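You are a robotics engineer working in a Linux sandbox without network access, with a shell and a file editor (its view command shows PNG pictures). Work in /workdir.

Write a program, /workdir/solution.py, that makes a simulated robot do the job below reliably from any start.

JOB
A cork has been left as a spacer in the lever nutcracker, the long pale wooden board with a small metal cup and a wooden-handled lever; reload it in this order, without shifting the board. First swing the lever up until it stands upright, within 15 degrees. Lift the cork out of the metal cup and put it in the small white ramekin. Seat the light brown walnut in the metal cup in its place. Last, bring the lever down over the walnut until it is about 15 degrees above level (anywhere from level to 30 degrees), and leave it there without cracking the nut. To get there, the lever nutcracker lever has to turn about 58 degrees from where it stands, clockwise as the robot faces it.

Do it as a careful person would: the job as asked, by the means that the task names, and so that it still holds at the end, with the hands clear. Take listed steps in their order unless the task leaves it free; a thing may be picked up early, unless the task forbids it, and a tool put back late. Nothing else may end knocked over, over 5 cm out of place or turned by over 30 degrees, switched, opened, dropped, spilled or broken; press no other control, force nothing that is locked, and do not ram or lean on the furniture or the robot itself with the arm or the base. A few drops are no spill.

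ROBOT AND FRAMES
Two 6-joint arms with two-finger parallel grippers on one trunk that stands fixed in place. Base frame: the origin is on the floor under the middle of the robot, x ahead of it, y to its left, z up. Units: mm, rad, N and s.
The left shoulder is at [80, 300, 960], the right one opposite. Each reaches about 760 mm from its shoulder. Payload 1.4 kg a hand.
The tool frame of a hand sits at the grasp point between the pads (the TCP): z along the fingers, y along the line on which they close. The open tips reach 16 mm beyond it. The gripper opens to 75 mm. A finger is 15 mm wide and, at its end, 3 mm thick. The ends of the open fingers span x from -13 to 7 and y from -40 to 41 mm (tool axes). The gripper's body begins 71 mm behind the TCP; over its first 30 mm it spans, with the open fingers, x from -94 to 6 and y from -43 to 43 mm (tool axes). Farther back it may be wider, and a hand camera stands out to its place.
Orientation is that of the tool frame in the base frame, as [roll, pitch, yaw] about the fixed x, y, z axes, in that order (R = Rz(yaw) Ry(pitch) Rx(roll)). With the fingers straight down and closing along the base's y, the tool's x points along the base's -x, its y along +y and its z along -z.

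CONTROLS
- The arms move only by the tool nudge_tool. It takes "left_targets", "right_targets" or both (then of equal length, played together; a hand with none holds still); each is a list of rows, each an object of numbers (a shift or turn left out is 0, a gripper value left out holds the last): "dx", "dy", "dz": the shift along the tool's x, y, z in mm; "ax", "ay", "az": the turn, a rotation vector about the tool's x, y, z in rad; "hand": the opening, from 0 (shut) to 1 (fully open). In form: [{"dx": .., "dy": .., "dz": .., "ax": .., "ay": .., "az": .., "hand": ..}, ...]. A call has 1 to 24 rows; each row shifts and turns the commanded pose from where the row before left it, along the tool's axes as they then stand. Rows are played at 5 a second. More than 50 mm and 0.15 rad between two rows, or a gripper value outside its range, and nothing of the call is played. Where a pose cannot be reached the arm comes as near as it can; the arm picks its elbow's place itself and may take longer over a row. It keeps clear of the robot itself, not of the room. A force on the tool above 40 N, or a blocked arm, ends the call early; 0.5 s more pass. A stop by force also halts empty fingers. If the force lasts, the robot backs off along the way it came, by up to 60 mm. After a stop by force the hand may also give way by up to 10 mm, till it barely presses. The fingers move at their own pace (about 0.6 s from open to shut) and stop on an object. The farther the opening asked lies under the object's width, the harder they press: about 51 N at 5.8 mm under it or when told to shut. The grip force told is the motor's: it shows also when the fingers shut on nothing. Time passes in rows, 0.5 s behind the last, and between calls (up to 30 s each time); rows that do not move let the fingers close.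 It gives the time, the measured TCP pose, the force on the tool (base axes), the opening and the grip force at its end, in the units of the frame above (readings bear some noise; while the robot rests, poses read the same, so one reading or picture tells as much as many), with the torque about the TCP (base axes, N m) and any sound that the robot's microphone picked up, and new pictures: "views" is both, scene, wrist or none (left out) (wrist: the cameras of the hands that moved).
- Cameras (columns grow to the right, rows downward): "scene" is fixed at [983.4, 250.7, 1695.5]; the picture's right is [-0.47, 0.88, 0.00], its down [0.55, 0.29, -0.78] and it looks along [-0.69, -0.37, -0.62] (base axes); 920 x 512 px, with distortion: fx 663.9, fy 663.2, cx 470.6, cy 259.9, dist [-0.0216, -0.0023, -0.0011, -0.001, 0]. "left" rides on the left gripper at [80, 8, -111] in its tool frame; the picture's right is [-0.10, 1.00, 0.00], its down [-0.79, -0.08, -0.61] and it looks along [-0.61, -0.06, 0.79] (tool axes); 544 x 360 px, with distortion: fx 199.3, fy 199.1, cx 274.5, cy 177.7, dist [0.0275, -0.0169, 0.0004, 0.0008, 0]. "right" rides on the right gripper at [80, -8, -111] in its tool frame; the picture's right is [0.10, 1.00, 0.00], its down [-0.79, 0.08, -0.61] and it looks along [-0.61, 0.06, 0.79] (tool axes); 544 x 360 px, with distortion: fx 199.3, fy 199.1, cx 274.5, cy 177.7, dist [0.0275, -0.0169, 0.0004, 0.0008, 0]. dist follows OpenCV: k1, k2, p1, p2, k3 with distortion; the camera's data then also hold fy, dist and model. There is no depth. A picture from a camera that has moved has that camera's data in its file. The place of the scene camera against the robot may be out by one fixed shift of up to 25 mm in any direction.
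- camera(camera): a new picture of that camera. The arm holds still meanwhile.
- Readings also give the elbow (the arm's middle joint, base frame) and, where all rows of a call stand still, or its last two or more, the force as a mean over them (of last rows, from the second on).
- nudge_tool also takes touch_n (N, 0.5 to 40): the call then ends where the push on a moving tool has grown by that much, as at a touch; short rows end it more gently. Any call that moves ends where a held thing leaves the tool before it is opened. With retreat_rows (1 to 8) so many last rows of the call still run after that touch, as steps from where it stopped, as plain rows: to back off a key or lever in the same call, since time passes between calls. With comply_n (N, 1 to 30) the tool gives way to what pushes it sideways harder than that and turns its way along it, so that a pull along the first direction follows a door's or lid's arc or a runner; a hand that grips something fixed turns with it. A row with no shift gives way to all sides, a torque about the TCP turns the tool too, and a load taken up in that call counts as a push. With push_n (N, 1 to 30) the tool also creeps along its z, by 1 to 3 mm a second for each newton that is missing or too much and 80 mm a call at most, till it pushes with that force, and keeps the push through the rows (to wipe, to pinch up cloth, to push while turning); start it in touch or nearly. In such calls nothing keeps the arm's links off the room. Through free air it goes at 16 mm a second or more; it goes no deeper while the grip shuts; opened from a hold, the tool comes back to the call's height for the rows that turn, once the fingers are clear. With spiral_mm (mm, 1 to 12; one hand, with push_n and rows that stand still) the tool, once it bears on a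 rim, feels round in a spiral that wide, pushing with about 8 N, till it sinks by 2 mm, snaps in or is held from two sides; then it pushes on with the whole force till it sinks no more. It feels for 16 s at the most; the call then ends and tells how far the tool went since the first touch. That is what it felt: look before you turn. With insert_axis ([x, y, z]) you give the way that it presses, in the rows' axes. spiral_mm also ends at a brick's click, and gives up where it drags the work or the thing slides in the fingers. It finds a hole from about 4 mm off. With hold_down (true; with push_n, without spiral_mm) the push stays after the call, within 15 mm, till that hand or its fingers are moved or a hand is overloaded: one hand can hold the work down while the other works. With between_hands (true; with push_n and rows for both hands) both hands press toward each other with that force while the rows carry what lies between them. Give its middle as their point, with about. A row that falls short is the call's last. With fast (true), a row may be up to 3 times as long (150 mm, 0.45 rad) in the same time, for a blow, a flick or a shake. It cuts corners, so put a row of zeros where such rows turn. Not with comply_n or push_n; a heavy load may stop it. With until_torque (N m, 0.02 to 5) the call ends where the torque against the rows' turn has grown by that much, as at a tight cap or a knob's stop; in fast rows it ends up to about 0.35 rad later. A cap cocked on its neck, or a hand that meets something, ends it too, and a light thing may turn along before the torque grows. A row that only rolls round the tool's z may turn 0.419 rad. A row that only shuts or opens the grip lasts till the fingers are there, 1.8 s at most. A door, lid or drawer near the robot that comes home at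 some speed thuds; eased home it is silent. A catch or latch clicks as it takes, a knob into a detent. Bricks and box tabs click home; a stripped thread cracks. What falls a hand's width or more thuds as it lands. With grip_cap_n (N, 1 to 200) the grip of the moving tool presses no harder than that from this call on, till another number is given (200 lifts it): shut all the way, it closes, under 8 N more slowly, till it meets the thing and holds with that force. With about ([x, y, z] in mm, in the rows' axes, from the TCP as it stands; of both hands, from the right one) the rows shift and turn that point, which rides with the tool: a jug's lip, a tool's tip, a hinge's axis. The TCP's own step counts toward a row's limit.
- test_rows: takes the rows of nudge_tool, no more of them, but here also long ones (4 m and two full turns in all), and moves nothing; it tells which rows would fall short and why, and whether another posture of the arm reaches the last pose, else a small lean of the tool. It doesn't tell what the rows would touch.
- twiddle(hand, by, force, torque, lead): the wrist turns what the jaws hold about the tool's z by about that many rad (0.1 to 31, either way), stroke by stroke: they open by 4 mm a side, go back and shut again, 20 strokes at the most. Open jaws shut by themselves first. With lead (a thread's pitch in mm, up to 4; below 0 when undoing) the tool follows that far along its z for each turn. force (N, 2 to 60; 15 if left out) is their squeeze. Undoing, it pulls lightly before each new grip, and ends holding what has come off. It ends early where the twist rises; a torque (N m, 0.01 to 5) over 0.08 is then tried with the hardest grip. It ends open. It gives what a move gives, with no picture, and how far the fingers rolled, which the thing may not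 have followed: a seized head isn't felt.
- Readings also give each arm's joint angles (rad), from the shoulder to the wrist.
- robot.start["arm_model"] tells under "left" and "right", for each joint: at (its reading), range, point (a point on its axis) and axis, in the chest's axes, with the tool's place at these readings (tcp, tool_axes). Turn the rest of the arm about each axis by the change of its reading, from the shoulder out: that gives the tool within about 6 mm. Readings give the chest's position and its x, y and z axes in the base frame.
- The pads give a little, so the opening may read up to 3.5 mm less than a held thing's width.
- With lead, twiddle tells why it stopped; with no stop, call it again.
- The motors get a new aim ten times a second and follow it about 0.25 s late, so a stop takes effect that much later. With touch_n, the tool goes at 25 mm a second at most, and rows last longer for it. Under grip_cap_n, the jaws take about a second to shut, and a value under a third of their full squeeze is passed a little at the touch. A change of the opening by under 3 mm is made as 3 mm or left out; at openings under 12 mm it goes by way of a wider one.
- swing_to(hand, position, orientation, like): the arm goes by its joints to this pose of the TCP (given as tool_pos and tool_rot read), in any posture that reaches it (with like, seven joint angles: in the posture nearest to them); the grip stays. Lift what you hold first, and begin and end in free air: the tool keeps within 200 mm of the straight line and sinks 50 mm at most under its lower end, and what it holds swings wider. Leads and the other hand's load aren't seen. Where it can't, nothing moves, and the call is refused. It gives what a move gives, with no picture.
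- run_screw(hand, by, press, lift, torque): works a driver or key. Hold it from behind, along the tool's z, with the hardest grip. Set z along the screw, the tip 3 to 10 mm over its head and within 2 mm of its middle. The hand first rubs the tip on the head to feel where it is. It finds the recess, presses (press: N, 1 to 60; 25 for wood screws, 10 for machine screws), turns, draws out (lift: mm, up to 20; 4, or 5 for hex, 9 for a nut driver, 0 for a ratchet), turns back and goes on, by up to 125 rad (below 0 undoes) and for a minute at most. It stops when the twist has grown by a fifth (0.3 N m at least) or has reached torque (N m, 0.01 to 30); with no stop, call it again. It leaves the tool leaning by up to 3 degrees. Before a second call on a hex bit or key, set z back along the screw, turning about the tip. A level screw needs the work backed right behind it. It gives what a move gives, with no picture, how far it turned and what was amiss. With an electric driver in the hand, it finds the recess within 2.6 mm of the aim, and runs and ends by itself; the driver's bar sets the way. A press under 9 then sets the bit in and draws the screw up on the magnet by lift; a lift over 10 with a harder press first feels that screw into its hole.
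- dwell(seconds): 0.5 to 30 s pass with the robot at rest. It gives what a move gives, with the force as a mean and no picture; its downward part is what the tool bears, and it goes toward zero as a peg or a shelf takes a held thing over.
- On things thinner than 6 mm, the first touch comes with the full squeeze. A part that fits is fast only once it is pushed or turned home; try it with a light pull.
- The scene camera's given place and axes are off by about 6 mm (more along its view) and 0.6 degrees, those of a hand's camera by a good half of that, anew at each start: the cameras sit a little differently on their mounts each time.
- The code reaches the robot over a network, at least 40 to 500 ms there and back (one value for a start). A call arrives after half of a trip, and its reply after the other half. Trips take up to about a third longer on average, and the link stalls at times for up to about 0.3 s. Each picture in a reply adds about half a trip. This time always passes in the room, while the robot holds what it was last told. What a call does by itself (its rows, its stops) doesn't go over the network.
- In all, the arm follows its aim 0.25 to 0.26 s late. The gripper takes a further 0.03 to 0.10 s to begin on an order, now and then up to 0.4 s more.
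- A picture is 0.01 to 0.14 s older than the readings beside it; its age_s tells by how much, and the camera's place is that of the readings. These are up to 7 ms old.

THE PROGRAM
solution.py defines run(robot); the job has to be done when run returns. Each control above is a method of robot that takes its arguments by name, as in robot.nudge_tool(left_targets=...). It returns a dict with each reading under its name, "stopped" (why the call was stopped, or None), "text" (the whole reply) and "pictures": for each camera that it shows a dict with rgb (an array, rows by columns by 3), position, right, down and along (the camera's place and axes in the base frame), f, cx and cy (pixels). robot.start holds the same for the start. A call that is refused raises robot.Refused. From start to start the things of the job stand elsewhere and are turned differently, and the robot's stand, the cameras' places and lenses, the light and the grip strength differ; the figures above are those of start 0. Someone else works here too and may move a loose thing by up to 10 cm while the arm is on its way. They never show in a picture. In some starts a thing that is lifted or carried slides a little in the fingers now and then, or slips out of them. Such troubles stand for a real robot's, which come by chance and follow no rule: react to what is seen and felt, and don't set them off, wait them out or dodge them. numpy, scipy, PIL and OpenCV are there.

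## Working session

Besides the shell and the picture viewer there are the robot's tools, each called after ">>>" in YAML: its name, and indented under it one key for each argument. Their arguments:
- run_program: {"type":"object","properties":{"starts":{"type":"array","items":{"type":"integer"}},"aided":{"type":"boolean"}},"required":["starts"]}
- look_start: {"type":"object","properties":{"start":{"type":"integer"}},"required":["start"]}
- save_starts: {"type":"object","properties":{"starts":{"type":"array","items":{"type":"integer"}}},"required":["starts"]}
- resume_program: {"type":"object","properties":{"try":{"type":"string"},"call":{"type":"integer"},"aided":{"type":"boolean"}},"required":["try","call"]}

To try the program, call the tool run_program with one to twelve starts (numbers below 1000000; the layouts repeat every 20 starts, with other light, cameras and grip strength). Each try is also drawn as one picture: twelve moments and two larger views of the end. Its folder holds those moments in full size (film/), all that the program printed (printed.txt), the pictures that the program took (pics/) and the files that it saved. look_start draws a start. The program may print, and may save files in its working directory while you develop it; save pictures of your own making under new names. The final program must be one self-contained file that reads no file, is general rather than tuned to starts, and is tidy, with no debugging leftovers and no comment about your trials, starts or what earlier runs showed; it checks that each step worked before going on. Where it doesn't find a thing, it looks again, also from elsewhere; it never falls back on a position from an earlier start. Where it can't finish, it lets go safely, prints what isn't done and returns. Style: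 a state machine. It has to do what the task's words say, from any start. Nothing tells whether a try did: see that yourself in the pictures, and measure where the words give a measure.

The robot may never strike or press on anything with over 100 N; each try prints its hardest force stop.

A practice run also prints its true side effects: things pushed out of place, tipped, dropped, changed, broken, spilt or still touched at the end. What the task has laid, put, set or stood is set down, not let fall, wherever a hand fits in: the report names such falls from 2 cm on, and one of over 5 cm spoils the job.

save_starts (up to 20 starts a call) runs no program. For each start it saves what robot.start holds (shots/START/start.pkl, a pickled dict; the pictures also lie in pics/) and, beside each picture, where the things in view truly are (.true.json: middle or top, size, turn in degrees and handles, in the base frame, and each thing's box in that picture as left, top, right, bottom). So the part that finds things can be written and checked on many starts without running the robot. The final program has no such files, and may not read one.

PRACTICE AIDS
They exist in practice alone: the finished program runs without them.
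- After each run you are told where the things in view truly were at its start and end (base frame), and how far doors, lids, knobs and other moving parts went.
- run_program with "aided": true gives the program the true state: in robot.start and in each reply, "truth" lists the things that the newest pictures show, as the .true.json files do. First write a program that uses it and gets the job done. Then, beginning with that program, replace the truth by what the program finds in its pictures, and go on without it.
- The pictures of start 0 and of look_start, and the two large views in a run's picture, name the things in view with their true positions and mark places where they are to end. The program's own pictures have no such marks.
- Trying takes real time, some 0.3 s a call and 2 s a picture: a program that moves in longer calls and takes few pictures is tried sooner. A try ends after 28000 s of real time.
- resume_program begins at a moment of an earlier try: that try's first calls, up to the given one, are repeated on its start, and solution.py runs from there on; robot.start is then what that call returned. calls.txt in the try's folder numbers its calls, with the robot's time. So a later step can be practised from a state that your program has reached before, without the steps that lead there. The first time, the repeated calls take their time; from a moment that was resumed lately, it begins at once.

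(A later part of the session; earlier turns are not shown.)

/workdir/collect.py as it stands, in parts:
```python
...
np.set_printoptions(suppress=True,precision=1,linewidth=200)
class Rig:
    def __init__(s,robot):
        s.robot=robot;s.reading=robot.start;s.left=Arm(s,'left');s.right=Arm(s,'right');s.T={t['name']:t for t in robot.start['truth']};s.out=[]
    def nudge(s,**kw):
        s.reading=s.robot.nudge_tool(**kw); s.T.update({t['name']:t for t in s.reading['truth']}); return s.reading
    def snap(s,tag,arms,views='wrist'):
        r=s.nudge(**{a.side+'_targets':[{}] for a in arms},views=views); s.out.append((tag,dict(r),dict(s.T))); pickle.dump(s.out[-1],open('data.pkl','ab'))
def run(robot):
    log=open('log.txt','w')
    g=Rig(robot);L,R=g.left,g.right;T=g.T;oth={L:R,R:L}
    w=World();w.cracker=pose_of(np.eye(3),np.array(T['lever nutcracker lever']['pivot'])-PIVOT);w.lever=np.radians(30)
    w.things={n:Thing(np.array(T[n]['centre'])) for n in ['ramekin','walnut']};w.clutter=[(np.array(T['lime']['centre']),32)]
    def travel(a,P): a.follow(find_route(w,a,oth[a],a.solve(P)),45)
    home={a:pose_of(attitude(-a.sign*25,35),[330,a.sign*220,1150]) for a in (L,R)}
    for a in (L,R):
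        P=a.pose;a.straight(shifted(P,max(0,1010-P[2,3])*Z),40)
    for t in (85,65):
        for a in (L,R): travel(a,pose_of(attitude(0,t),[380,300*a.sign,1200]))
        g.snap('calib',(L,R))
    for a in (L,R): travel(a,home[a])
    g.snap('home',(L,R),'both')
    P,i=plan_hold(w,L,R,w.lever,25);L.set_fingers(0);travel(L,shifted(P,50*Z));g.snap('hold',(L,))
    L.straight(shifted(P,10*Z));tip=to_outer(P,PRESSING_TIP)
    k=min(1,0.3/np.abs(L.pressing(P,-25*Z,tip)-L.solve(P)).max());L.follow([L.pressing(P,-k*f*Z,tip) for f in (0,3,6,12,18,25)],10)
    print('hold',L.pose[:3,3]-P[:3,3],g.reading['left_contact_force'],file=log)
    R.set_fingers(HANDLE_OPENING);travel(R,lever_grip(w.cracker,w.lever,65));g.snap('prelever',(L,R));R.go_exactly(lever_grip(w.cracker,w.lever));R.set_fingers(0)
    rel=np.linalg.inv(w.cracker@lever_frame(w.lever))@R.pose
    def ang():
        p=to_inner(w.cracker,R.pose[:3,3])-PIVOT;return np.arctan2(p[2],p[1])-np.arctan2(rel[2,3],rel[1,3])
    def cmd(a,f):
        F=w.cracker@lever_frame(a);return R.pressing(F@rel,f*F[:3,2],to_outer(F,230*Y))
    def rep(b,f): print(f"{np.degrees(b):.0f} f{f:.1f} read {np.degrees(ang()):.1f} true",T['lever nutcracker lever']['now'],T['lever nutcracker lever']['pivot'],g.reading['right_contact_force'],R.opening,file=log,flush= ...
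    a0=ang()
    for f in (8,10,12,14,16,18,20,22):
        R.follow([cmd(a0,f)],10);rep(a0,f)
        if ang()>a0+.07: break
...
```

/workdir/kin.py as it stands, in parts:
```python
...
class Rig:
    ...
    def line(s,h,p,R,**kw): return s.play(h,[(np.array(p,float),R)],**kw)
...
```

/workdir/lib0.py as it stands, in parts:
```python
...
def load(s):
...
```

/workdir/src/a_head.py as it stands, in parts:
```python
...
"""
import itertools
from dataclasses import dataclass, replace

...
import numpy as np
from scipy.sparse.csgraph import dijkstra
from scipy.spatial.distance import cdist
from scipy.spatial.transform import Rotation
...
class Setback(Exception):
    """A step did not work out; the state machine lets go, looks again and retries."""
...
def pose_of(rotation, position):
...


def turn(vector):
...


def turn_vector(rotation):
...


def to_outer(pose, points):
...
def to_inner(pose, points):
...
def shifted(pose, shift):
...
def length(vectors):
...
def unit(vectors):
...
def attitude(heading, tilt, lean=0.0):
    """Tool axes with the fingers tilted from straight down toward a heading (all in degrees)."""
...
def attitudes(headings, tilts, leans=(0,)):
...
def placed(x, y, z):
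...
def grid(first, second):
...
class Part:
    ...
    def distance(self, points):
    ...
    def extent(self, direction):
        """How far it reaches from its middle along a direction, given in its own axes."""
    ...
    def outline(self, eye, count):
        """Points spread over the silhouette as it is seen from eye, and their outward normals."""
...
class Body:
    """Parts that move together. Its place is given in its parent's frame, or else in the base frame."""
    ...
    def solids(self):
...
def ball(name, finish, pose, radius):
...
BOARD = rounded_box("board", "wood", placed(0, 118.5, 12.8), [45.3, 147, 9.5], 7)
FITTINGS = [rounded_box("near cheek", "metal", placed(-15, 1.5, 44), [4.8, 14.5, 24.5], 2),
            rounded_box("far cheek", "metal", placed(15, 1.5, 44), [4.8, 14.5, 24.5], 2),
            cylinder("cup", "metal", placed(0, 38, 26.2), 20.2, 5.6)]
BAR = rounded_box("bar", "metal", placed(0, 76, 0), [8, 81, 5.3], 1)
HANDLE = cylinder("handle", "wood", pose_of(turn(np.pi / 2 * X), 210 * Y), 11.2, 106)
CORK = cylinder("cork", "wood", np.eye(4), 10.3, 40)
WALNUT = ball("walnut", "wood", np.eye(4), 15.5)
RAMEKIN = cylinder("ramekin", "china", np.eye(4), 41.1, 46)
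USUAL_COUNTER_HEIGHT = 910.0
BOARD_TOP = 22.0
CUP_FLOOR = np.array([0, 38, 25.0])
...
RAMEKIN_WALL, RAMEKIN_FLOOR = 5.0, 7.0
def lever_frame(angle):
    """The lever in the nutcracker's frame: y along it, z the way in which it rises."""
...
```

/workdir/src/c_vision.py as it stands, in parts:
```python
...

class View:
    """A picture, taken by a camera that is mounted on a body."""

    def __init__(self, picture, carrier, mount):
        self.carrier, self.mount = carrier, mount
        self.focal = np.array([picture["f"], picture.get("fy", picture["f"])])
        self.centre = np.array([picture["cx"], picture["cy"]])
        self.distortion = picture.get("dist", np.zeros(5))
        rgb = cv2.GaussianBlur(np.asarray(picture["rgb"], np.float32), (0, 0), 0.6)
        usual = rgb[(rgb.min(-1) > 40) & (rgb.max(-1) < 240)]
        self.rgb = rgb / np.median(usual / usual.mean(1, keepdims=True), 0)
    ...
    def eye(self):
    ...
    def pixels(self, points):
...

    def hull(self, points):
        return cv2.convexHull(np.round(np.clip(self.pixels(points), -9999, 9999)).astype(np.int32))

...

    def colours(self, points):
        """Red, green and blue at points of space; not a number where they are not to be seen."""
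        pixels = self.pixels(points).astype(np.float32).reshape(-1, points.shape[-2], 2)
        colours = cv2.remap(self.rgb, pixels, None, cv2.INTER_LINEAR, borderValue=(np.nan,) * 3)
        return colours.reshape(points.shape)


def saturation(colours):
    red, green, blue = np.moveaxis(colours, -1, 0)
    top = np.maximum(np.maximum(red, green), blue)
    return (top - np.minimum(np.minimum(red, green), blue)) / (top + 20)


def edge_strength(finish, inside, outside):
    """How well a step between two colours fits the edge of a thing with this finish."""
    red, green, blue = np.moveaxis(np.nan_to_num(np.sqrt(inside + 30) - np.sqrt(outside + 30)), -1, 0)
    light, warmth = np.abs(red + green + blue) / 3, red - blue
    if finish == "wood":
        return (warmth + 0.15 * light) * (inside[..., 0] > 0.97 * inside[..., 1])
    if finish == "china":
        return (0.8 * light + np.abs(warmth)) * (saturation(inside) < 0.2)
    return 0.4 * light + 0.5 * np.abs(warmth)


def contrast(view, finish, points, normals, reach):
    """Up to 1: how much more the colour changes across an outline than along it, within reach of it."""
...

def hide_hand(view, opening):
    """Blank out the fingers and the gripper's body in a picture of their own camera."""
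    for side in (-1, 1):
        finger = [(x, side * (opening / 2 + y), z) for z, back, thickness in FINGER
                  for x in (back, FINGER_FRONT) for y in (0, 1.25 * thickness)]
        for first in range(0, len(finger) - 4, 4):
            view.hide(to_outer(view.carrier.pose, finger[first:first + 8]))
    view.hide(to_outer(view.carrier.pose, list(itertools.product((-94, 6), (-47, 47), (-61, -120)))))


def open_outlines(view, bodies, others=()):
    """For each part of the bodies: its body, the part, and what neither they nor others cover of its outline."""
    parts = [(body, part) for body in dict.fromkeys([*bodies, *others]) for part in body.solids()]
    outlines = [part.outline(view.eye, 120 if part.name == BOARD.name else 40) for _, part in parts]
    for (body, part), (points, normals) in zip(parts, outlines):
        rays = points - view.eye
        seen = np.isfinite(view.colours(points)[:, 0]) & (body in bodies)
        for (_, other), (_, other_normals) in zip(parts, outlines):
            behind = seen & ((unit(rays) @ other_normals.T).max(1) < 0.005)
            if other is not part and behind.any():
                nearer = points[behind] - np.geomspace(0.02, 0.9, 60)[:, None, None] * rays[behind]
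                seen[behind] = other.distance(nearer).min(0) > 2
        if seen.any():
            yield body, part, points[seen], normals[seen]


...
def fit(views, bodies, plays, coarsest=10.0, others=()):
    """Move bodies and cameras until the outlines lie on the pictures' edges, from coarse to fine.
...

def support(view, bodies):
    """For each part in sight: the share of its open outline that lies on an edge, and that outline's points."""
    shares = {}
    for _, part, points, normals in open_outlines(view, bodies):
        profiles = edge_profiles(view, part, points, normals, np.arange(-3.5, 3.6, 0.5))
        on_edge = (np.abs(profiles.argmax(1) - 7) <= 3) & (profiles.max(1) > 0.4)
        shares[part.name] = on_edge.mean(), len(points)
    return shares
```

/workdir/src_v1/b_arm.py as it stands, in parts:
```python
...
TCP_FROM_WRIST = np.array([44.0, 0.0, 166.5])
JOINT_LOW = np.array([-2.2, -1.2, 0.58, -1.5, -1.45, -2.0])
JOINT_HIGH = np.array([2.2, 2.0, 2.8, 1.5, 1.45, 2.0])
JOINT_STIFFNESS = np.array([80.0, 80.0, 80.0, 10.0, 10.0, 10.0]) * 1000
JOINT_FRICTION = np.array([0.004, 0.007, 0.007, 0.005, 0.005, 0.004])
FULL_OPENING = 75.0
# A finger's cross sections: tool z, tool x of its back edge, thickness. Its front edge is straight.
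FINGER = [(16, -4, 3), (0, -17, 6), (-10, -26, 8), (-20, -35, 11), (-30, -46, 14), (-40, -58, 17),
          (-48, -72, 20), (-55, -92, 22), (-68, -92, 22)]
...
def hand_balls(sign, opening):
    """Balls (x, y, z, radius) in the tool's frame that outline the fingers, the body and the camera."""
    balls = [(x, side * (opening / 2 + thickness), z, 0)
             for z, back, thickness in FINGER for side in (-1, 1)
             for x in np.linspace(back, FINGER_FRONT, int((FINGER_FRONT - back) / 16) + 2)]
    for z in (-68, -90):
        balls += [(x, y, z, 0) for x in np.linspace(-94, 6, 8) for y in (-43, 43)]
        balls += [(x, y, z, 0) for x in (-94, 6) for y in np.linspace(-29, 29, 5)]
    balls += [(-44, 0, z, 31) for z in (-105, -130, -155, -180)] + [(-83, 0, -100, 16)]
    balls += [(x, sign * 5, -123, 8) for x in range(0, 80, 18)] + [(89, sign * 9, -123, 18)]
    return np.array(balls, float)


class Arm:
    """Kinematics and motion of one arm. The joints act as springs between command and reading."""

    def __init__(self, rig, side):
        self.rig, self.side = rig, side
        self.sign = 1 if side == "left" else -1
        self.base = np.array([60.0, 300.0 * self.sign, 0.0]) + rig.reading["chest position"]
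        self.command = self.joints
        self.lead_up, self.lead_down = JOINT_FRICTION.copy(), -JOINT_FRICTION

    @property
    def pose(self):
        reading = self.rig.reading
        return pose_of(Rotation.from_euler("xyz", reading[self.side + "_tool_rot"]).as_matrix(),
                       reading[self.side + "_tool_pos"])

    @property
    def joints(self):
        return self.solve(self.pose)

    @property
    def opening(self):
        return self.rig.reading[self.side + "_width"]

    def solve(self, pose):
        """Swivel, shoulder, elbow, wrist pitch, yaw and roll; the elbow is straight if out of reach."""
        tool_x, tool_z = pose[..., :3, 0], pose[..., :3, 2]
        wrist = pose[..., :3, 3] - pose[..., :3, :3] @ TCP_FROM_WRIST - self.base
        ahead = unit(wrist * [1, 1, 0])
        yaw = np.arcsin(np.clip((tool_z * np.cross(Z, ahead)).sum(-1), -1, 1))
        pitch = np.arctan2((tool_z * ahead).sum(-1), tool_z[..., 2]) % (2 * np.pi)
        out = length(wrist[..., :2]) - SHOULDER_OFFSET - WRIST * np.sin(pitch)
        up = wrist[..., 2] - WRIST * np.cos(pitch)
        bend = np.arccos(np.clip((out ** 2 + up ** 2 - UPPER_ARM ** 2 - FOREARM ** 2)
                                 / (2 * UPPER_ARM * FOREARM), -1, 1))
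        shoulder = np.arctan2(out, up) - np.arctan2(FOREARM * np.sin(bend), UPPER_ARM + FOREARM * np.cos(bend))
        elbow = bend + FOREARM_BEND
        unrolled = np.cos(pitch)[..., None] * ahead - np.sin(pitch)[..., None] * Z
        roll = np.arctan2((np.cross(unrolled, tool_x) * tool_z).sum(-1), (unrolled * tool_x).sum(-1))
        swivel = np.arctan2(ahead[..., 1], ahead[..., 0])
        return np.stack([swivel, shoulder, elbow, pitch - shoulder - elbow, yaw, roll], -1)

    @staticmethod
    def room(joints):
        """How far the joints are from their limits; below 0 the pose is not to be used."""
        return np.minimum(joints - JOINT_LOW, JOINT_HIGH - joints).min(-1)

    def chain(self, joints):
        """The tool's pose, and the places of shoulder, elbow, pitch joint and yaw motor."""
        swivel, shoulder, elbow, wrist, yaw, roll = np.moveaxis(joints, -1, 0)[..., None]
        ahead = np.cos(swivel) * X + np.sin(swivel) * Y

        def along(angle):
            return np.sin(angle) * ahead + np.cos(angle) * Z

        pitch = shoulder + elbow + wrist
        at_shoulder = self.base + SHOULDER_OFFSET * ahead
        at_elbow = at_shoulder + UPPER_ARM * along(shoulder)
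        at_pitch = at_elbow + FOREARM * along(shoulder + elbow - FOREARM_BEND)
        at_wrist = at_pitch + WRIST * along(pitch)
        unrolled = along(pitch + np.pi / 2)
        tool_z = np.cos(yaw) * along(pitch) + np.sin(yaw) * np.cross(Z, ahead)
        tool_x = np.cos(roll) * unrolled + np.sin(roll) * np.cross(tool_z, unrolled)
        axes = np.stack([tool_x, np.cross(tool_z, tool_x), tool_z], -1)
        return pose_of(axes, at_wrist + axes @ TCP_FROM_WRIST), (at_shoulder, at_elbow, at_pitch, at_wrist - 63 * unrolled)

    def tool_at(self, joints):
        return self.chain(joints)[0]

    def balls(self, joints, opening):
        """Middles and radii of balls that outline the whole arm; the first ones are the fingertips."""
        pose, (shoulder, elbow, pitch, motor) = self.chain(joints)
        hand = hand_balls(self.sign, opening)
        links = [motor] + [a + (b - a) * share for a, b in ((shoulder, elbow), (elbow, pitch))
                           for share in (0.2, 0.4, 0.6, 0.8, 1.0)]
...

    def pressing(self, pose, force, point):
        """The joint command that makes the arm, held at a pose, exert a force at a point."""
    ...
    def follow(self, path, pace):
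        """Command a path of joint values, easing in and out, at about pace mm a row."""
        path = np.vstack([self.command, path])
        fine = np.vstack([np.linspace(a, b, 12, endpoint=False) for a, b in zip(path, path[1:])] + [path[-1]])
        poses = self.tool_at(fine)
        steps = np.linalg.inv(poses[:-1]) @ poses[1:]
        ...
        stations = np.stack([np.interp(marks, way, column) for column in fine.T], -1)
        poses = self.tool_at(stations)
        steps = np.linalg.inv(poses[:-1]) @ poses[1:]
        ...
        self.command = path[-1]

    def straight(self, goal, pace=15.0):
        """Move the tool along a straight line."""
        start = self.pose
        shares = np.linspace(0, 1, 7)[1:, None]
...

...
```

```bash
cd /workdir && python - <<'E'
s=open('src/b_arm.py').read()
s=s.replace('''JOINT_STIFFNESS =''','''JOINT_STOPS = np.array([[-2.5, -1.5, 0.45, -1.52, -1.52, -2.04], [2.5, 2.04, 3.0, 1.52, 1.52, 2.04]])
JOINT_STIFFNESS =''')
s=s.replace('''FULL_OPENING = 75.0
''','''JOINT_SLACK = np.array([0.012, 0.025, 0.022, 0.018, 0.015, 0.015])
FULL_OPENING = 75.0
''')
i=s.index('FINGER = [');j=s.index('    for z in (-68, -90)')
s=s[:i]+'''FINGER = [(15, -5, 3), (8, -11, 4), (0, -17, 5), (-10, -26, 6.5), (-20, -35, 10), (-30, -46, 14),
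          (-40, -58, 17), (-48, -72, 20), (-57, -92, 22)]
FINGER_FRONT = 7.0


def hand_balls(sign, opening):
    """Balls (x, y, z, radius) in the tool's frame that outline the fingers, the body and the camera."""
    balls = []
    for (z, back, thickness), side in itertools.product(FINGER, (-1, 1)):
        count = int((FINGER_FRONT - back) / (thickness + 1)) + 1
        balls += [(x, side * (opening + thickness) / 2, z, thickness / 2)
                  for x in np.linspace(back + 0.4 * thickness, FINGER_FRONT - 0.4 * thickness, count)]
'''+s[j:]
i=s.index('class Arm:');j=s.index('        tool_x, tool_z = pose')
s=s[:i]+'''class Arm:
    """Kinematics and motion of one arm.

    The joints act as springs between command and reading, and their readings are off by angles that are
    learnt from the hand's camera. Joint values are as read or commanded; tool poses are the true ones.
    """

    def __init__(self, rig, side):
        self.rig, self.side = rig, side
        self.sign = 1 if side == "left" else -1
        self.base = np.array([60.0, 300.0 * self.sign, 0.0]) + rig.reading["chest position"]
        self.command = self.joints
        self.lead_up, self.lead_down = JOINT_FRICTION, -JOINT_FRICTION
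        self.sightings = [np.hstack([75 * np.eye(6), np.zeros((6, 1))])]
        self.offsets, self.local_error = np.zeros(6), np.eye(4)
        self.mount = None
        self.load = None

    @property
    def read_pose(self):
        reading = self.rig.reading
        return pose_of(Rotation.from_euler("xyz", reading[self.side + "_tool_rot"]).as_matrix(),
                       reading[self.side + "_tool_pos"])

    @property
    def joints(self):
        return self.invert(self.read_pose)

    @property
    def pose(self):
        return self.tool_at(self.joints)

    @property
    def opening(self):
        return self.rig.reading[self.side + "_width"]

    def invert(self, pose):
        """Swivel, shoulder, elbow, wrist pitch, yaw and roll; the elbow is straight if out of reach."""
'''+s[j:]
s=s.replace('''    @staticmethod
    def room(joints):
        """How far the joints are from their limits; below 0 the pose is not to be used."""
        return np.minimum(joints - JOINT_LOW, JOINT_HIGH - joints).min(-1)

''','')
s=s.replace('''        return pose_of(axes, at_wrist + axes @ TCP_FROM_WRIST), (at_shoulder, at_elbow, at_pitch, at_wrist - 63 * unrolled)

    def tool_at(self, joints):
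        return self.chain(joints)[0]
''','''        at_motor = at_wrist - 63 * unrolled
        return pose_of(axes, at_wrist + axes @ TCP_FROM_WRIST), (at_shoulder, at_elbow, at_pitch, at_motor)

    def tool_at(self, joints):
        return self.chain(joints + self.offsets)[0] @ self.local_error

    def solve(self, pose):
        return self.invert(pose @ np.linalg.inv(self.local_error)) - self.offsets

    def room(self, joints):
        """How far the joints are from their limits; below 0 the posture is not to be used."""
        low = JOINT_LOW + np.maximum(-self.offsets * np.eye(6)[2], 0)
        return np.minimum(joints - low, JOINT_HIGH - joints).min(-1)

    def learn(self, joints, seen):
        """Take in that the tool was seen at a pose while the joints read so."""
        step = 1e-4
        modelled = self.chain(joints + self.offsets)[0]
        poses = np.vstack([self.chain(joints + self.offsets + step * np.eye(6))[0], [seen]])
        errors = np.hstack([poses[:, :3, 3] - modelled[:3, 3], 200 * turn_vector(modelled[:3, :3].T @ poses[:, :3, :3])])
        gains = errors[:6].T / step
        self.sightings.append(np.column_stack([gains, errors[6] + gains @ self.offsets]))
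        equations = np.vstack(self.sightings)
        self.offsets = np.linalg.lstsq(equations[:, :6], equations[:, 6], rcond=None)[0]
        self.local_error = np.linalg.inv(self.chain(joints + self.offsets)[0]) @ seen
''')
s=s.replace('''the whole arm; the first ones are the fingertips."""
        pose, (shoulder, elbow, pitch, motor) = self.chain(joints)
''','''the whole arm."""
        pose, (shoulder, elbow, pitch, motor) = self.chain(joints + self.offsets)
        pose = pose @ self.local_error
''')
s=s.replace("path = np.vstack([self.command, path])","path = np.vstack([self.command, np.clip(path, *JOINT_STOPS)])")
s=s.replace("poses = self.tool_at(fine)","poses = self.chain(fine)[0]").replace("poses = self.tool_at(stations)","poses = self.chain(stations)[0]")
s=s.replace('''    def straight(self, goal, pace=15.0):
        """Move the tool along a straight line."""
''','''    def swing(self, route, pace):
        """Move through free air, where the command can differ from the reading only by the joints' slack."""
        self.follow(route, pace)
        self.command = self.joints + np.clip(self.command - self.joints, -JOINT_SLACK, JOINT_SLACK)

    def straight(self, goal, pace=15.0):
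        """Move the tool along a straight line."""
''')
s=s.rstrip()+'''


class Rig:
    """The robot with its latest readings."""

    def __init__(self, robot):
        self.robot, self.reading = robot, robot.start
        self.arms = self.left, self.right = Arm(self, "left"), Arm(self, "right")

    def other(self, arm):
        return self.right if arm is self.left else self.left

    def nudge(self, **arguments):
        try:
            self.reading = self.robot.nudge_tool(**arguments)
        except self.robot.Refused as refusal:
            raise Setback(f"a move was refused ({refusal})") from refusal
        return self.reading

    def look(self, arms, scene=False):
        """New views from some hands, and after them the scene camera's if it is asked for."""
        still = {arm.side + "_targets": [{}] for arm in arms}
        pictures = self.nudge(**still, views="both" if scene else "wrist")["pictures"]
        views = []
        for arm in arms:
            picture = pictures[arm.side]
            mount = np.linalg.inv(arm.read_pose) @ camera_pose(picture) if arm.mount is None else arm.mount
            views.append(HandView(picture, arm, mount))
        if scene:
            views.append(View(pictures["scene"], Body([], camera_pose(pictures["scene"])), np.eye(4)))
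        return views


'''
open('src/b_arm.py','w').write(s)

s=open('src/c_vision.py').read()
s=s.replace('''class View:
    """A picture, taken by a camera that is mounted on a body."""
''','''def camera_pose(picture):
    return pose_of(np.column_stack([picture["right"], picture["down"], picture["along"]]), picture["position"])


class View:
    """A picture, taken by a camera that is mounted on a body."""
    play = (15, 15, 15, 0.012, 0.012, 0.012)
''')
i=s.index('def hide_hand');j=s.index('def open_outlines');s=s[:i]+s[j:]
i=s.index('    def hull(');j=s.index('    def colours(');s=s[:i]+s[j:]
s=s.replace('''def saturation(''','''class HandView(View):
    """A picture from a hand's camera, with the posture in which it was taken."""
    play = (6, 6, 6, 0.035, 0.035, 0.035)

    def __init__(self, picture, arm, mount):
        super().__init__(picture, Body([], arm.pose), mount)
        self.arm, self.joints, self.opening = arm, arm.joints, arm.opening

    def hide_hand(self):
        """Blank out the fingers and the gripper's body."""
        blocks = [list(itertools.product((-94, 6), (-47, 47), (-61, -120)))]
        for side in (-1, 1):
            finger = [(x, side * (self.opening / 2 + y), z) for z, back, thickness in FINGER
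                      for x in (back, FINGER_FRONT) for y in (0, 1.25 * thickness)]
            blocks += [finger[first:first + 8] for first in range(0, len(finger) - 4, 4)]
        mask = np.zeros(self.rgb.shape[:2], np.uint8)
        for block in blocks:
            corners = np.round(self.pixels(to_outer(self.carrier.pose, block))).astype(np.int32)
            cv2.fillConvexPoly(mask, cv2.convexHull(corners), 1)
        self.rgb[cv2.dilate(mask, np.ones((5, 5), np.uint8)) > 0] = np.nan


def saturation(''')
s=s.replace('''    if finish == "china":''','''    if finish == "brown":
        return (np.abs(warmth) + 0.4 * light) * (inside[..., 0] > np.maximum(inside[..., 1], 1.15 * inside[..., 2]))
    if finish == "china":''')
i=s.index('def support(');s=s[:i]
open('src/c_vision.py','w').write(s)
s=open('src/a_head.py').read()
s=s.replace('"cork", "wood"','"cork", "brown"').replace('"walnut", "wood"','"walnut", "brown"').replace("from scipy.sparse.csgraph import dijkstra\n","").replace("import itertools\n","import enum\nimport functools\nimport itertools\n")
open('src/a_head.py','w').write(s)
E
cat > src/c2_find.py <<'E'
def search(view, part, poses, span, reach):
    """Slide a part over a level square around each pose; gives (score, pose) pairs, the best first."""
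    steps = np.linspace(-span / 2, span / 2, int(span / reach) + 1)
    offsets = grid(steps, steps) @ [X, Y]
    found = []
    for pose in poses:
        solid = replace(part, pose=pose @ part.pose)
        if np.isfinite(view.colours(solid.pose[:3, 3] + offsets)).any():
            points, normals = solid.outline(view.eye, 28)
            scores = contrast(view, part.finish, points + offsets[:, None], normals, reach)
            found.append((scores.max(), shifted(pose, offsets[scores.argmax()])))
    return sorted(found, key=lambda pair: -pair[0])


def likeness(view, body, part, others):
    """How clearly a part of a body shows in a picture (up to 1), and how many outline points tell that."""
    for _, solid, points, normals in open_outlines(view, [body], others):
        if solid.name == part.name:
            reach = 1.8 * length(points - view.eye)[:, None] / view.focal[0] + 0.5
            return contrast(view, part.finish, points, normals, reach), len(points)
    return 0.0, 0


def evidence(views, body, part, others):
    """The likeness over several pictures; it counts for less where little of the outline is in sight."""
    scores, counts = np.transpose([likeness(view, body, part, others) for view in views])
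    weights = counts * (0.3 + np.maximum(scores, 0))
    return scores @ weights / (weights.sum() + 6)


def brownness(colours, least_saturation):
    """The share of the visible colours that are brown."""
    colours = colours[np.isfinite(colours[..., 0])]
    red, green, blue = colours.T
    hue = (green - blue) / np.maximum(red - blue, 1)
    return ((saturation(colours) > least_saturation) & (hue > 0.3) & (hue < 0.8)).sum() / max(len(colours), 1)


def inner_colours(view, body):
    solid = body.solids()[0]
    middle = solid.pose[:3, 3]
    return view.colours(middle + np.multiply.outer([0.25, 0.5, 0.75], solid.outline(view.eye, 24)[0] - middle))


# ---------------------------------------------------------------- what stands on the counter

LEVER_PLAY = (0, 0, 0, 0.05, 0, 0)


class World:
    """What is known of the nutcracker, the loose things of the job and the clutter around them."""

    def __init__(self, place):
        self.cracker = Body([BOARD, *FITTINGS], place)
        self.lever = Body([BAR, HANDLE], lever_frame(0.0), self.cracker)
        self.things = {}
        self.clutter = []

    @property
    def counter(self):
        return self.cracker.pose[2, 3]

    @property
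    def cup(self):
        return to_outer(self.cracker.pose, CUP_FLOOR)

    @property
    def angle(self):
        return turn_vector(self.lever.place[:3, :3])[0]

    def bodies(self):
        return [self.cracker, self.lever, *self.things.values()]

    def site(self, point):
        """What lies under a point, and the height of its surface."""
        if length((point - self.cup)[:2]) < 13:
            return "cup", self.cup[2]
        if RAMEKIN in self.things and length((point - self.things[RAMEKIN].pose[:3, 3])[:2]) < RAMEKIN.radius:
            return "ramekin", self.counter + RAMEKIN_FLOOR
        if BOARD.distance(to_inner(self.cracker.pose, point) * [1, 1, 0] + BOARD.pose[2, 3] * Z) < 0:
            return "board", self.counter + BOARD_TOP
        return "counter", self.counter

    def site_of(self, part):
        return self.site(self.things[part].pose[:3, 3])[0] if part in self.things else None

    def resting(self, part, rotation, point):
        """The pose of a thing that rests, turned so, on the surface under a point."""
        return pose_of(rotation, [*point[:2], self.site(point)[1] + part.extent(rotation[2])])

    def gaps(self, points, ignore=None, angles=None):
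        """Distances of points from what stands up from the counter, and from the surfaces."""
        local = to_inner(self.cracker.pose, points)
        flat = np.minimum(local[..., 2], BOARD.distance(local))
        standing = [160 - local[..., 0]] + [part.distance(local) for part in FITTINGS[:2]]
        for angle in [self.angle] if angles is None else angles:
            standing += [part.distance(to_inner(lever_frame(angle), local)) for part in (BAR, HANDLE)]
        for part, thing in self.things.items():
            if part is not ignore:
                inner = to_inner(thing.pose, points)
                hollow = part.radius + 1 - RAMEKIN_WALL - length(inner[..., :2]) if part is RAMEKIN else -np.inf
                standing.append(np.maximum(part.distance(inner), hollow))
        return np.min(standing + [part.distance(points) for part in self.clutter], 0), flat


def sliding_play(body):
    """The play of a thing that may slide and turn on its surface."""
    upward = np.abs(body.pose[2, :3])
    return np.r_[10 - 9.3 * upward, 0.02 + 0.25 * upward]


def align(views, world, coarsest):
    """Fit everything that is known to several pictures at once."""
    plays = {view.carrier: view.play for view in views}
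    plays.update({world.cracker: (30, 30, 3, 0, 0, 0.15), world.lever: LEVER_PLAY})
    plays.update({thing: sliding_play(thing) for thing in world.things.values()})
    fit(views, world.bodies(), plays, coarsest)


def find_nutcracker(views):
    """A new world with the nutcracker in it, or None. The cameras' poses are corrected by it."""
    poses = [pose_of(turn(yaw * Z), [x, y, USUAL_COUNTER_HEIGHT]) @ placed(0, -BOARD.pose[1, 3], 0)
             for x, y in grid(range(420, 781, 120), range(-300, 301, 120)) for yaw in np.radians(range(-32, 33, 8))]
    guesses = sorted((pair for view in views for pair in search(view, BOARD, poses, 120, 10)[:1]),
                     key=lambda pair: -pair[0])
    read_places = [view.carrier.place for view in views]
    for _, place in guesses:
        world = World(place)
        plays = {view.carrier: view.play for view in views}
        fit(views, [world.cracker], {**plays, world.cracker: (40, 40, 3, 0, 0, 0.2)}, 18)
        if evidence(views, world.cracker, BOARD, []) > 0.7:
            levers = [Body([BAR, HANDLE], lever_frame(angle), world.cracker) for angle in np.radians(range(-6, 98))]
            world.lever = max(levers, key=lambda lever: sum(
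                contrast(view, solid.finish, *solid.outline(view.eye, 28), 4) for view in views
                for solid in lever.solids()))
            align(views, world, 3)
            if evidence(views, world.lever, HANDLE, [world.cracker]) > 0.35:
                return world
        for view, read_place in zip(views, read_places):
            view.carrier.place = read_place
    return None


def find_thing(views, world, part, spots, span, rotations=(np.eye(3),)):
    """The body that best shows a loose thing in the squares around some spots, or None."""
    others = [body for body in world.bodies() if part not in body.parts]
    poses = [world.resting(part, rotation, spot) for spot in spots for rotation in rotations]
    best, best_score = None, 0.0
    for view in views:
        for _, pose in search(view, part, poses, span, 4.5 if part is RAMEKIN else 3)[:4]:
            body = Body([part], world.resting(part, pose[:3, :3], pose[:3, 3]))
            fit(views, [body], {body: sliding_play(body)}, 2.5, others)
            middle = body.pose[:3, 3]
            site = world.site(middle)[0]
            if min(world.gaps(middle, part)) < 0.75 * min(part.extent(X), part.extent(Z)):
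                continue
            score = evidence(views, body, part, others) / NEEDED_EVIDENCE[part] * (1 if site == "counter" else 1.6)
            if part is not RAMEKIN:
                share = brownness(inner_colours(view, body), 0.42 if part is WALNUT else 0.15)
                score *= share > (0.8 if part is WALNUT else 0.5)
            TRACE(part.name, site, middle, score, part is not RAMEKIN and share)
            if score > max(best_score, 1):
                best, best_score = body, score
    return best


NEEDED_EVIDENCE = {RAMEKIN: 0.55, WALNUT: 0.68, CORK: 0.5}


def squares(low, high, span):
    """The middles of squares that cover a stretch of the counter."""
    return grid(*(np.arange(a + span / 2, b + span / 2, span) for a, b in zip(low, high))) @ [X, Y]


def cork_in_ramekin(views, world):
    """The cork as a body in the ramekin, if a steep view shows its brown inside the rim; else None."""
    ramekin = world.things[RAMEKIN].pose[:3, 3]
    disc = grid(range(-30, 31, 2), range(-30, 31, 2)) @ [X, Y]
    mouth = ramekin + RAMEKIN.extent(Z) * Z + disc[length(disc) < 30]
    for view in views:
        TRACE("mouth", unit(view.eye - ramekin)[2], length(view.eye - ramekin), brownness(view.colours(mouth), 0.28))
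        if unit(view.eye - ramekin)[2] > 0.6 and brownness(view.colours(mouth), 0.28) > 0.03:
            return Body([CORK], world.resting(CORK, np.eye(3), ramekin))
    return None


def find_clutter(views, world):
    """Balls around colourful things that two pictures show at the same place, and that are not of the job."""
    step = 4
    xs, ys = np.arange(300, world.cup[0] + 90, step), np.arange(-620, 620, step)
    plane = (grid(xs, ys) @ [X, Y] + (world.counter + 20) * Z).reshape(len(xs), len(ys), 3)
    saturations = np.array([saturation(view.colours(plane)) for view in views])
    colourful = (saturations > 0.4).sum(0) >= np.maximum(0.6 * np.isfinite(saturations).sum(0), 2)
    colourful &= np.minimum(*world.gaps(plane)) > 12
    blobs = cv2.morphologyEx(colourful.astype(np.uint8), cv2.MORPH_OPEN, np.ones((6, 6), np.uint8))
    count, labels = cv2.connectedComponents(blobs)
    areas = [plane[labels == label] for label in range(1, count)]
    return [ball("clutter", "", placed(*area.mean(0)), min(step * np.sqrt(len(area) / np.pi) + 3, 45)) for area in areas]


E
cat > src/d_plan.py <<'E'
# ---------------------------------------------------------------- planning

def clearance(world, arm, joints, opening, ignore=None, angles=None, tips_down=False):
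    """The least gap between the arm and the world, less an allowance that grows away from the fingertips.

    With tips_down the fingertips may come down to a surface.
    """
    middles, radii = arm.balls(joints, opening)
    standing, flat = world.gaps(middles, ignore, angles)
    from_tips = length(middles - arm.tool_at(joints)[..., None, :3, 3])
    if tips_down:
        flat = flat + np.where(from_tips < 45, 20, 0)
    return (np.minimum(standing, flat) - radii - 0.03 * np.minimum(from_tips, 250)).min(-1)


def gap_between(arm, joints, opening, other, other_joints, other_opening):
    """The least gap between each of one arm's postures and all given postures of the other."""
    middles, radii = arm.balls(np.atleast_2d(joints), opening)
    others, other_radii = other.balls(np.atleast_2d(other_joints), other_opening)
    other_radii = np.tile(other_radii, len(others))
    return np.array([((cdist(one, others.reshape(-1, 3)) - other_radii).min(1) - radii).min() for one in middles])


def find_route(world, arm, other, goal):
    """Joint waypoints to a goal that keep the arm and its load clear of the world and the other arm."""
    ends = np.array([arm.joints, goal])

    def gaps(joints):
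        least = np.minimum(clearance(world, arm, joints, arm.opening),
                           gap_between(arm, joints, arm.opening, other, other.joints, other.opening) - 35)
        if arm.load:
            least = np.minimum(least, np.minimum(*world.gaps((arm.tool_at(joints) @ arm.load.place)[:, :3, 3])) - 22)
        return least

    def distances(first, second):
        a, b = (arm.balls(joints, 0)[0][:, ::10] for joints in (first, second))
        return length(a[:, None] - b).mean(-1)

    def is_clear(a, b):
        joints = np.linspace(a, b, int(np.abs(b - a).max() / 0.05) + 3)
        return np.all(gaps(joints) >= np.minimum((end_gaps + 0.1 * distances(joints, ends)).min(1), 28))

    end_gaps = gaps(ends) - 3
    if is_clear(*ends):
        return ends[1:]
    random = np.random.default_rng(0)
    vias = ends[0] + np.clip(random.uniform(-0.2, 1.2, (400, 1)), 0, 1) * (ends[1] - ends[0])
    boldness = random.uniform(0.1, 1, (400, 1))
    vias = arm.solve(shifted(arm.tool_at(vias + boldness * random.normal(0, 0.2, (400, 6))),
                             boldness * random.normal([-40, 0, 90], 90, (400, 3))))
    nearest = arm.tool_at(ends)[:, 0, 3].min() - 15 if arm.load else 250
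    vias = vias[(arm.room(vias) > 0) & (arm.tool_at(vias)[:, 0, 3] > nearest)]
    nodes = np.vstack([ends, vias[gaps(vias) > 28] if len(vias) else vias])
    costs = distances(nodes, nodes) + 20 * (1 - np.eye(len(nodes)))
    totals = costs[0][:, None] + costs + costs[1]
    linked = functools.cache(lambda a, b: a == b or is_clear(nodes[a], nodes[b]))
    for a, b in zip(*np.unravel_index(np.argsort(totals, None), totals.shape)):
        if linked.cache_info().currsize > 900:
            break
        if linked(0, a) and linked(b, 1) and linked(a, b):
            return nodes[[a, b, 1]]
    raise Setback(f"there is no clear way for the {arm.side} arm")


def plan_viewpoint(world, arm, target, elevation):
    """A tool pose from which the hand's camera sees a target from nearby, about so many degrees from above."""
    choices = attitudes(range(-90, 91, 15), range(5, 61, 5))
    sights = choices @ arm.mount[:3, :3] @ unit(Z - 0.33 * Y)
    poses = pose_of(choices, target - 250 * sights - choices @ arm.mount[:3, 3])
    joints = arm.solve(poses)
    usable = (arm.room(joints) > 0.03) & (clearance(world, arm, joints, arm.opening) > 35)
    if not usable.any():
        return None
    costs = np.abs(np.degrees(np.arcsin(-sights[:, 2])) - elevation) + 8 * np.abs(joints[:, 4:]).sum(1)
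    return poses[usable][costs[usable].argmin()]


ATTITUDES = np.vstack([attitudes(range(-120, 121, 10), range(-2, 63, 4)),
                       attitudes(range(50, 121, 10), range(-10, 20, 5), (-20, -30))])
# How far, in degrees, a held thing is tipped between any two of these attitudes.
TIPPING = np.degrees(np.arccos(np.clip(ATTITUDES[:, 2] @ ATTITUDES[:, 2].T, -1, 1)))
PINCH = np.array([-2.0, 0.0, 7.0])
RELAY_COST = 7.0


def stands(part, rotation):
    return part is CORK and abs(rotation[2, 2]) > 0.7


def stations(world, pose):
    """Tool poses on the way down to a grasp, last first: at it, over it, near it and far from it."""
    rise = 48 if world.site(pose[..., :3, 3].reshape(-1, 3)[0])[0] == "ramekin" else 18
    back = pose[..., :3, 2] * [1, 1, 0]
    return np.stack([shifted(pose, up * Z - away * back)
                     for up, away in ((0, 0), (rise, 0), (rise + 14, 40), (rise + 36, 85))], -3)


def grasp_poses(world, part, pose, putting):
    """For each attitude, the tool's pose on a thing. In the ramekin it is put beyond the middle."""
    site, surface = world.site(pose[:3, 3])
    height = 34 if stands(part, pose) else 25 if site == "ramekin" else max(part.extent(X), 13.5)
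    pinch = np.array([*pose[:2, 3], surface + height])
    if putting and site == "ramekin":
        pinch = pinch + 12 * ATTITUDES[:, :, 2] * [1, 1, 0]
    return pose_of(ATTITUDES, pinch - ATTITUDES @ PINCH)


def finger_gap(world, part, pose, putting):
    """How far the fingers open beside a thing; there is little room at the cup and in the ramekin."""
    narrow = world.site(pose[:3, 3])[0] in ("cup", "ramekin")
    return 2 * part.extent(X) + (8 if putting else 11) + (0 if narrow else 10)


def rate_grasps(world, arm, part, pose, putting):
    """For each attitude, the merit of taking or leaving a thing so: mostly the room that the hand has."""
    joints = arm.solve(stations(world, grasp_poses(world, part, pose, putting)))
    room = arm.room(joints).min(1)
    askew = np.abs(ATTITUDES[:, :, 1] @ pose[:3, 2]) * (part is CORK and (stands(part, pose) or not putting))
    usable = (room > 0.02) & (askew < (0.2 if stands(part, pose) else 0.75))
    merits = np.full(len(ATTITUDES), -np.inf)
    if usable.any():
        gaps = clearance(world, arm, joints[usable], finger_gap(world, part, pose, putting), part, tips_down=True)
        gap = (gaps - [0, 0, 3, 12]).min(1)
        camera_height = ATTITUDES[usable, 2] @ [80, 0, -111]
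        merits[usable] = (np.minimum(gap, 12) + 0.15 * np.minimum(gap, 30) - 15 * np.maximum(0.2 - room[usable], 0)
                          - 0.02 * np.maximum(80 - camera_height, 0) - np.abs(joints[usable, 0, 4:]).sum(1) / 2
                          - 15 * askew[usable])
    return merits


def goal_pose(world, part, rotation):
    """Where a thing is to end."""
    return world.resting(part, rotation, world.things[RAMEKIN].pose[:3, 3] if part is CORK else world.cup)


def after_carrying(part, merits, cost):
    """The merits of putting a thing down, in a row for each attitude in which it may have been taken."""
    return merits - (cost if part is CORK else 0.01) * TIPPING


def plan_pick(world, arms, part):
    """The arm and the attitude for taking a thing, with an eye on where it has to go."""
    pose = world.things[part].pose
    goal = goal_pose(world, part, pose[:3, :3])
    picks = np.array([rate_grasps(world, arm, part, pose, False) for arm in arms])
    puts = np.array([after_carrying(part, rate_grasps(world, arm, part, goal, True), 0.4).max(1) for arm in arms])
    merits = np.maximum(np.minimum(picks, puts), np.minimum(picks, puts.max()) - RELAY_COST) + 0.2 * picks
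    TRACE("pick", part.name, picks.max(1), puts.max(1), merits.max(1))
    if merits.max() < -15:
        raise Setback(f"no hand can bring the {part.name} to its place")
    side, choice = np.unravel_index(merits.argmax(), merits.shape)
    return arms[side], choice, picks[side, choice]


def free_spots(world, part, arms):
    """Bare places on the counter or the board, those first that the arms reach best."""
    front = min([body.pose[0, 3] - 15 for body in world.things.values()] + [world.cup[0] - 100])
    spots = squares([front - 10, -400], [world.cup[0] + 10, 400], 20) + (world.counter + 15) * Z
    beside_board = BOARD.distance(to_inner(world.cracker.pose, spots)) > 40
    spots = spots[beside_board & (world.gaps(spots, part)[0] > 50)]
    stretch = np.max([length((spots - arm.base)[:, :2]) for arm in arms], 0)
    costs = np.maximum(stretch, 520) + 0.3 * length(spots - arms[0].pose[:3, 3])
    return spots[np.argsort(costs)][:24:2]


def plan_parking(world, arms, part, rotation, taken):
    """A pose on the counter for the first arm's load, from which the last arm can take it, and the attitude."""
    options = []
    for spot in free_spots(world, part, arms):
        pose = world.resting(part, rotation, spot)
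        puts = after_carrying(part, rate_grasps(world, arms[0], part, pose, True), 2.0)[taken]
        options.append((min(puts.max(), rate_grasps(world, arms[-1], part, pose, False).max()), pose, puts.argmax()))
        TRACE("spot", spot, puts.max(), options[-1][0])
        if options[-1][0] > 6:
            break
    merit, pose, choice = max(options, key=lambda option: option[0], default=(-np.inf, None, None))
    if merit < -12:
        raise Setback(f"there is no free place for the {part.name}")
    return pose, choice


def plan_put(world, arm, other, part, rotation, taken, pick_merit):
    """Where and in which attitude to leave a load: at its goal, or on the counter for the other hand."""
    goal = goal_pose(world, part, rotation)
    own = after_carrying(part, rate_grasps(world, arm, part, goal, True), 0.4)[taken]
    relayed = min(pick_merit, rate_grasps(world, other, part, goal, True).max()) - RELAY_COST
    TRACE("put", own.max(), relayed)
    if own.max() > max(relayed - 2, -15):
        return goal, own.argmax()
    return plan_parking(world, [arm, other], part, rotation, taken)


HANDLE_OPENING = 52.0
HANDLE_STANDOFF = placed(0, 0, -65)
HOLDING_FORCE = 25.0
PRESSING_TIP = np.array([4.0, 0.0, 16.0])


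def lever_command(world, arm, grip, angle, force):
    """The joint command for a hand on the handle that pushes the lever upward (below 0: downward).

    A downward push also bears toward the hinge, so that the board's hinge end stays on the counter.
    """
    frame = world.cracker.pose @ lever_frame(angle)
    push = frame[:3, :3] @ (force * Z + 1.1 * min(force, 0) * np.sin(angle) ** 2 * Y)
    return arm.pressing(frame @ grip, push, to_outer(frame, 230 * Y))


def plan_lever_grip(world, arm, target):
    """The hand's pose in the lever's frame that leaves the joints the most room over the whole swing."""
    force = 10 * np.sign(target - world.angle)
    options = []
    for slant, dip in np.radians(grid(range(-5, 46, 10), (0, 10, 20))):
        axes = turn(dip * Y) @ turn(slant * Z) @ np.column_stack([-Y, -Z, X])
        grip = pose_of(axes, 190 * Y + 10 * axes[:, 2])
        ends = world.cracker.pose @ lever_frame([world.angle, target]) @ grip
        joints = [*arm.solve(ends), *arm.solve(ends @ HANDLE_STANDOFF)]
        gap = clearance(world, arm, np.array(joints), HANDLE_OPENING, angles=[]).min()
        joints += [lever_command(world, arm, grip, angle, force) for angle in np.linspace(world.angle, target, 5)]
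        room = arm.room(np.array(joints)).min()
        options.append((min(room, 0.12) + min(gap, 15) / 100 - 0.1 * (abs(slant - np.radians(25)) + dip), grip))
        TRACE2(np.degrees([slant, dip]), room, gap, options[-1][0])
    return max(options, key=lambda option: option[0])[1]


def plan_hold(world, arm, other, grip, lowest):
    """A pose for pressing shut fingers on the board's free end, clear of the lever and the hand on it."""
    angles = lowest + np.radians([0, 12, 24, 40])
    grips = world.cracker.pose @ lever_frame(angles) @ grip
    sweep = other.solve(np.vstack([grips, grips[:1] @ HANDLE_STANDOFF]))
    choices = attitudes(range(-90, 61, 15), range(-10, 61, 10), range(-50, 1, 10))
    spots = to_outer(world.cracker.pose, np.array([[0, 242, 0], [-20, 242, 0], [-10, 225, 0]]) + BOARD_TOP * Z)
    poses = np.concatenate([pose_of(choices, spot - choices @ PRESSING_TIP) for spot in spots])
    joints = arm.solve(np.stack([poses, shifted(poses, 50 * Z)], 1))
    room = arm.room(joints).min(1)
    usable = [spare > 0.05 and arm.room(arm.pressing(pose, -HOLDING_FORCE * Z, to_outer(pose, PRESSING_TIP))) > 0.03
              for pose, spare in zip(poses, room)]
    poses, joints, room = poses[usable], joints[usable], room[usable]
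    if not len(poses):
        raise Setback(f"the {arm.side} hand cannot reach the board")
    middles, radii = arm.balls(joints, 0)
    gaps = np.array([(world.gaps(middles, angles=angles)[0] - radii).min((1, 2)),
                     clearance(world, arm, joints[:, 0], 0, angles=[], tips_down=True) + 12,
                     gap_between(arm, joints[:, 0], 0, other, sweep, HANDLE_OPENING) - 20])
    merits = (-5 * np.log(np.exp(-gaps / 5).sum(0)) + 15 * np.minimum(room, 0.2)
              - 15 * poses[:, 2, 2] - np.abs(joints[:, 0, 5]))
    TRACE("hold", gaps[:, merits.argmax()], joints[merits.argmax(), 0])
    return poses[merits.argmax()]


E
```

```text
(no output)
```

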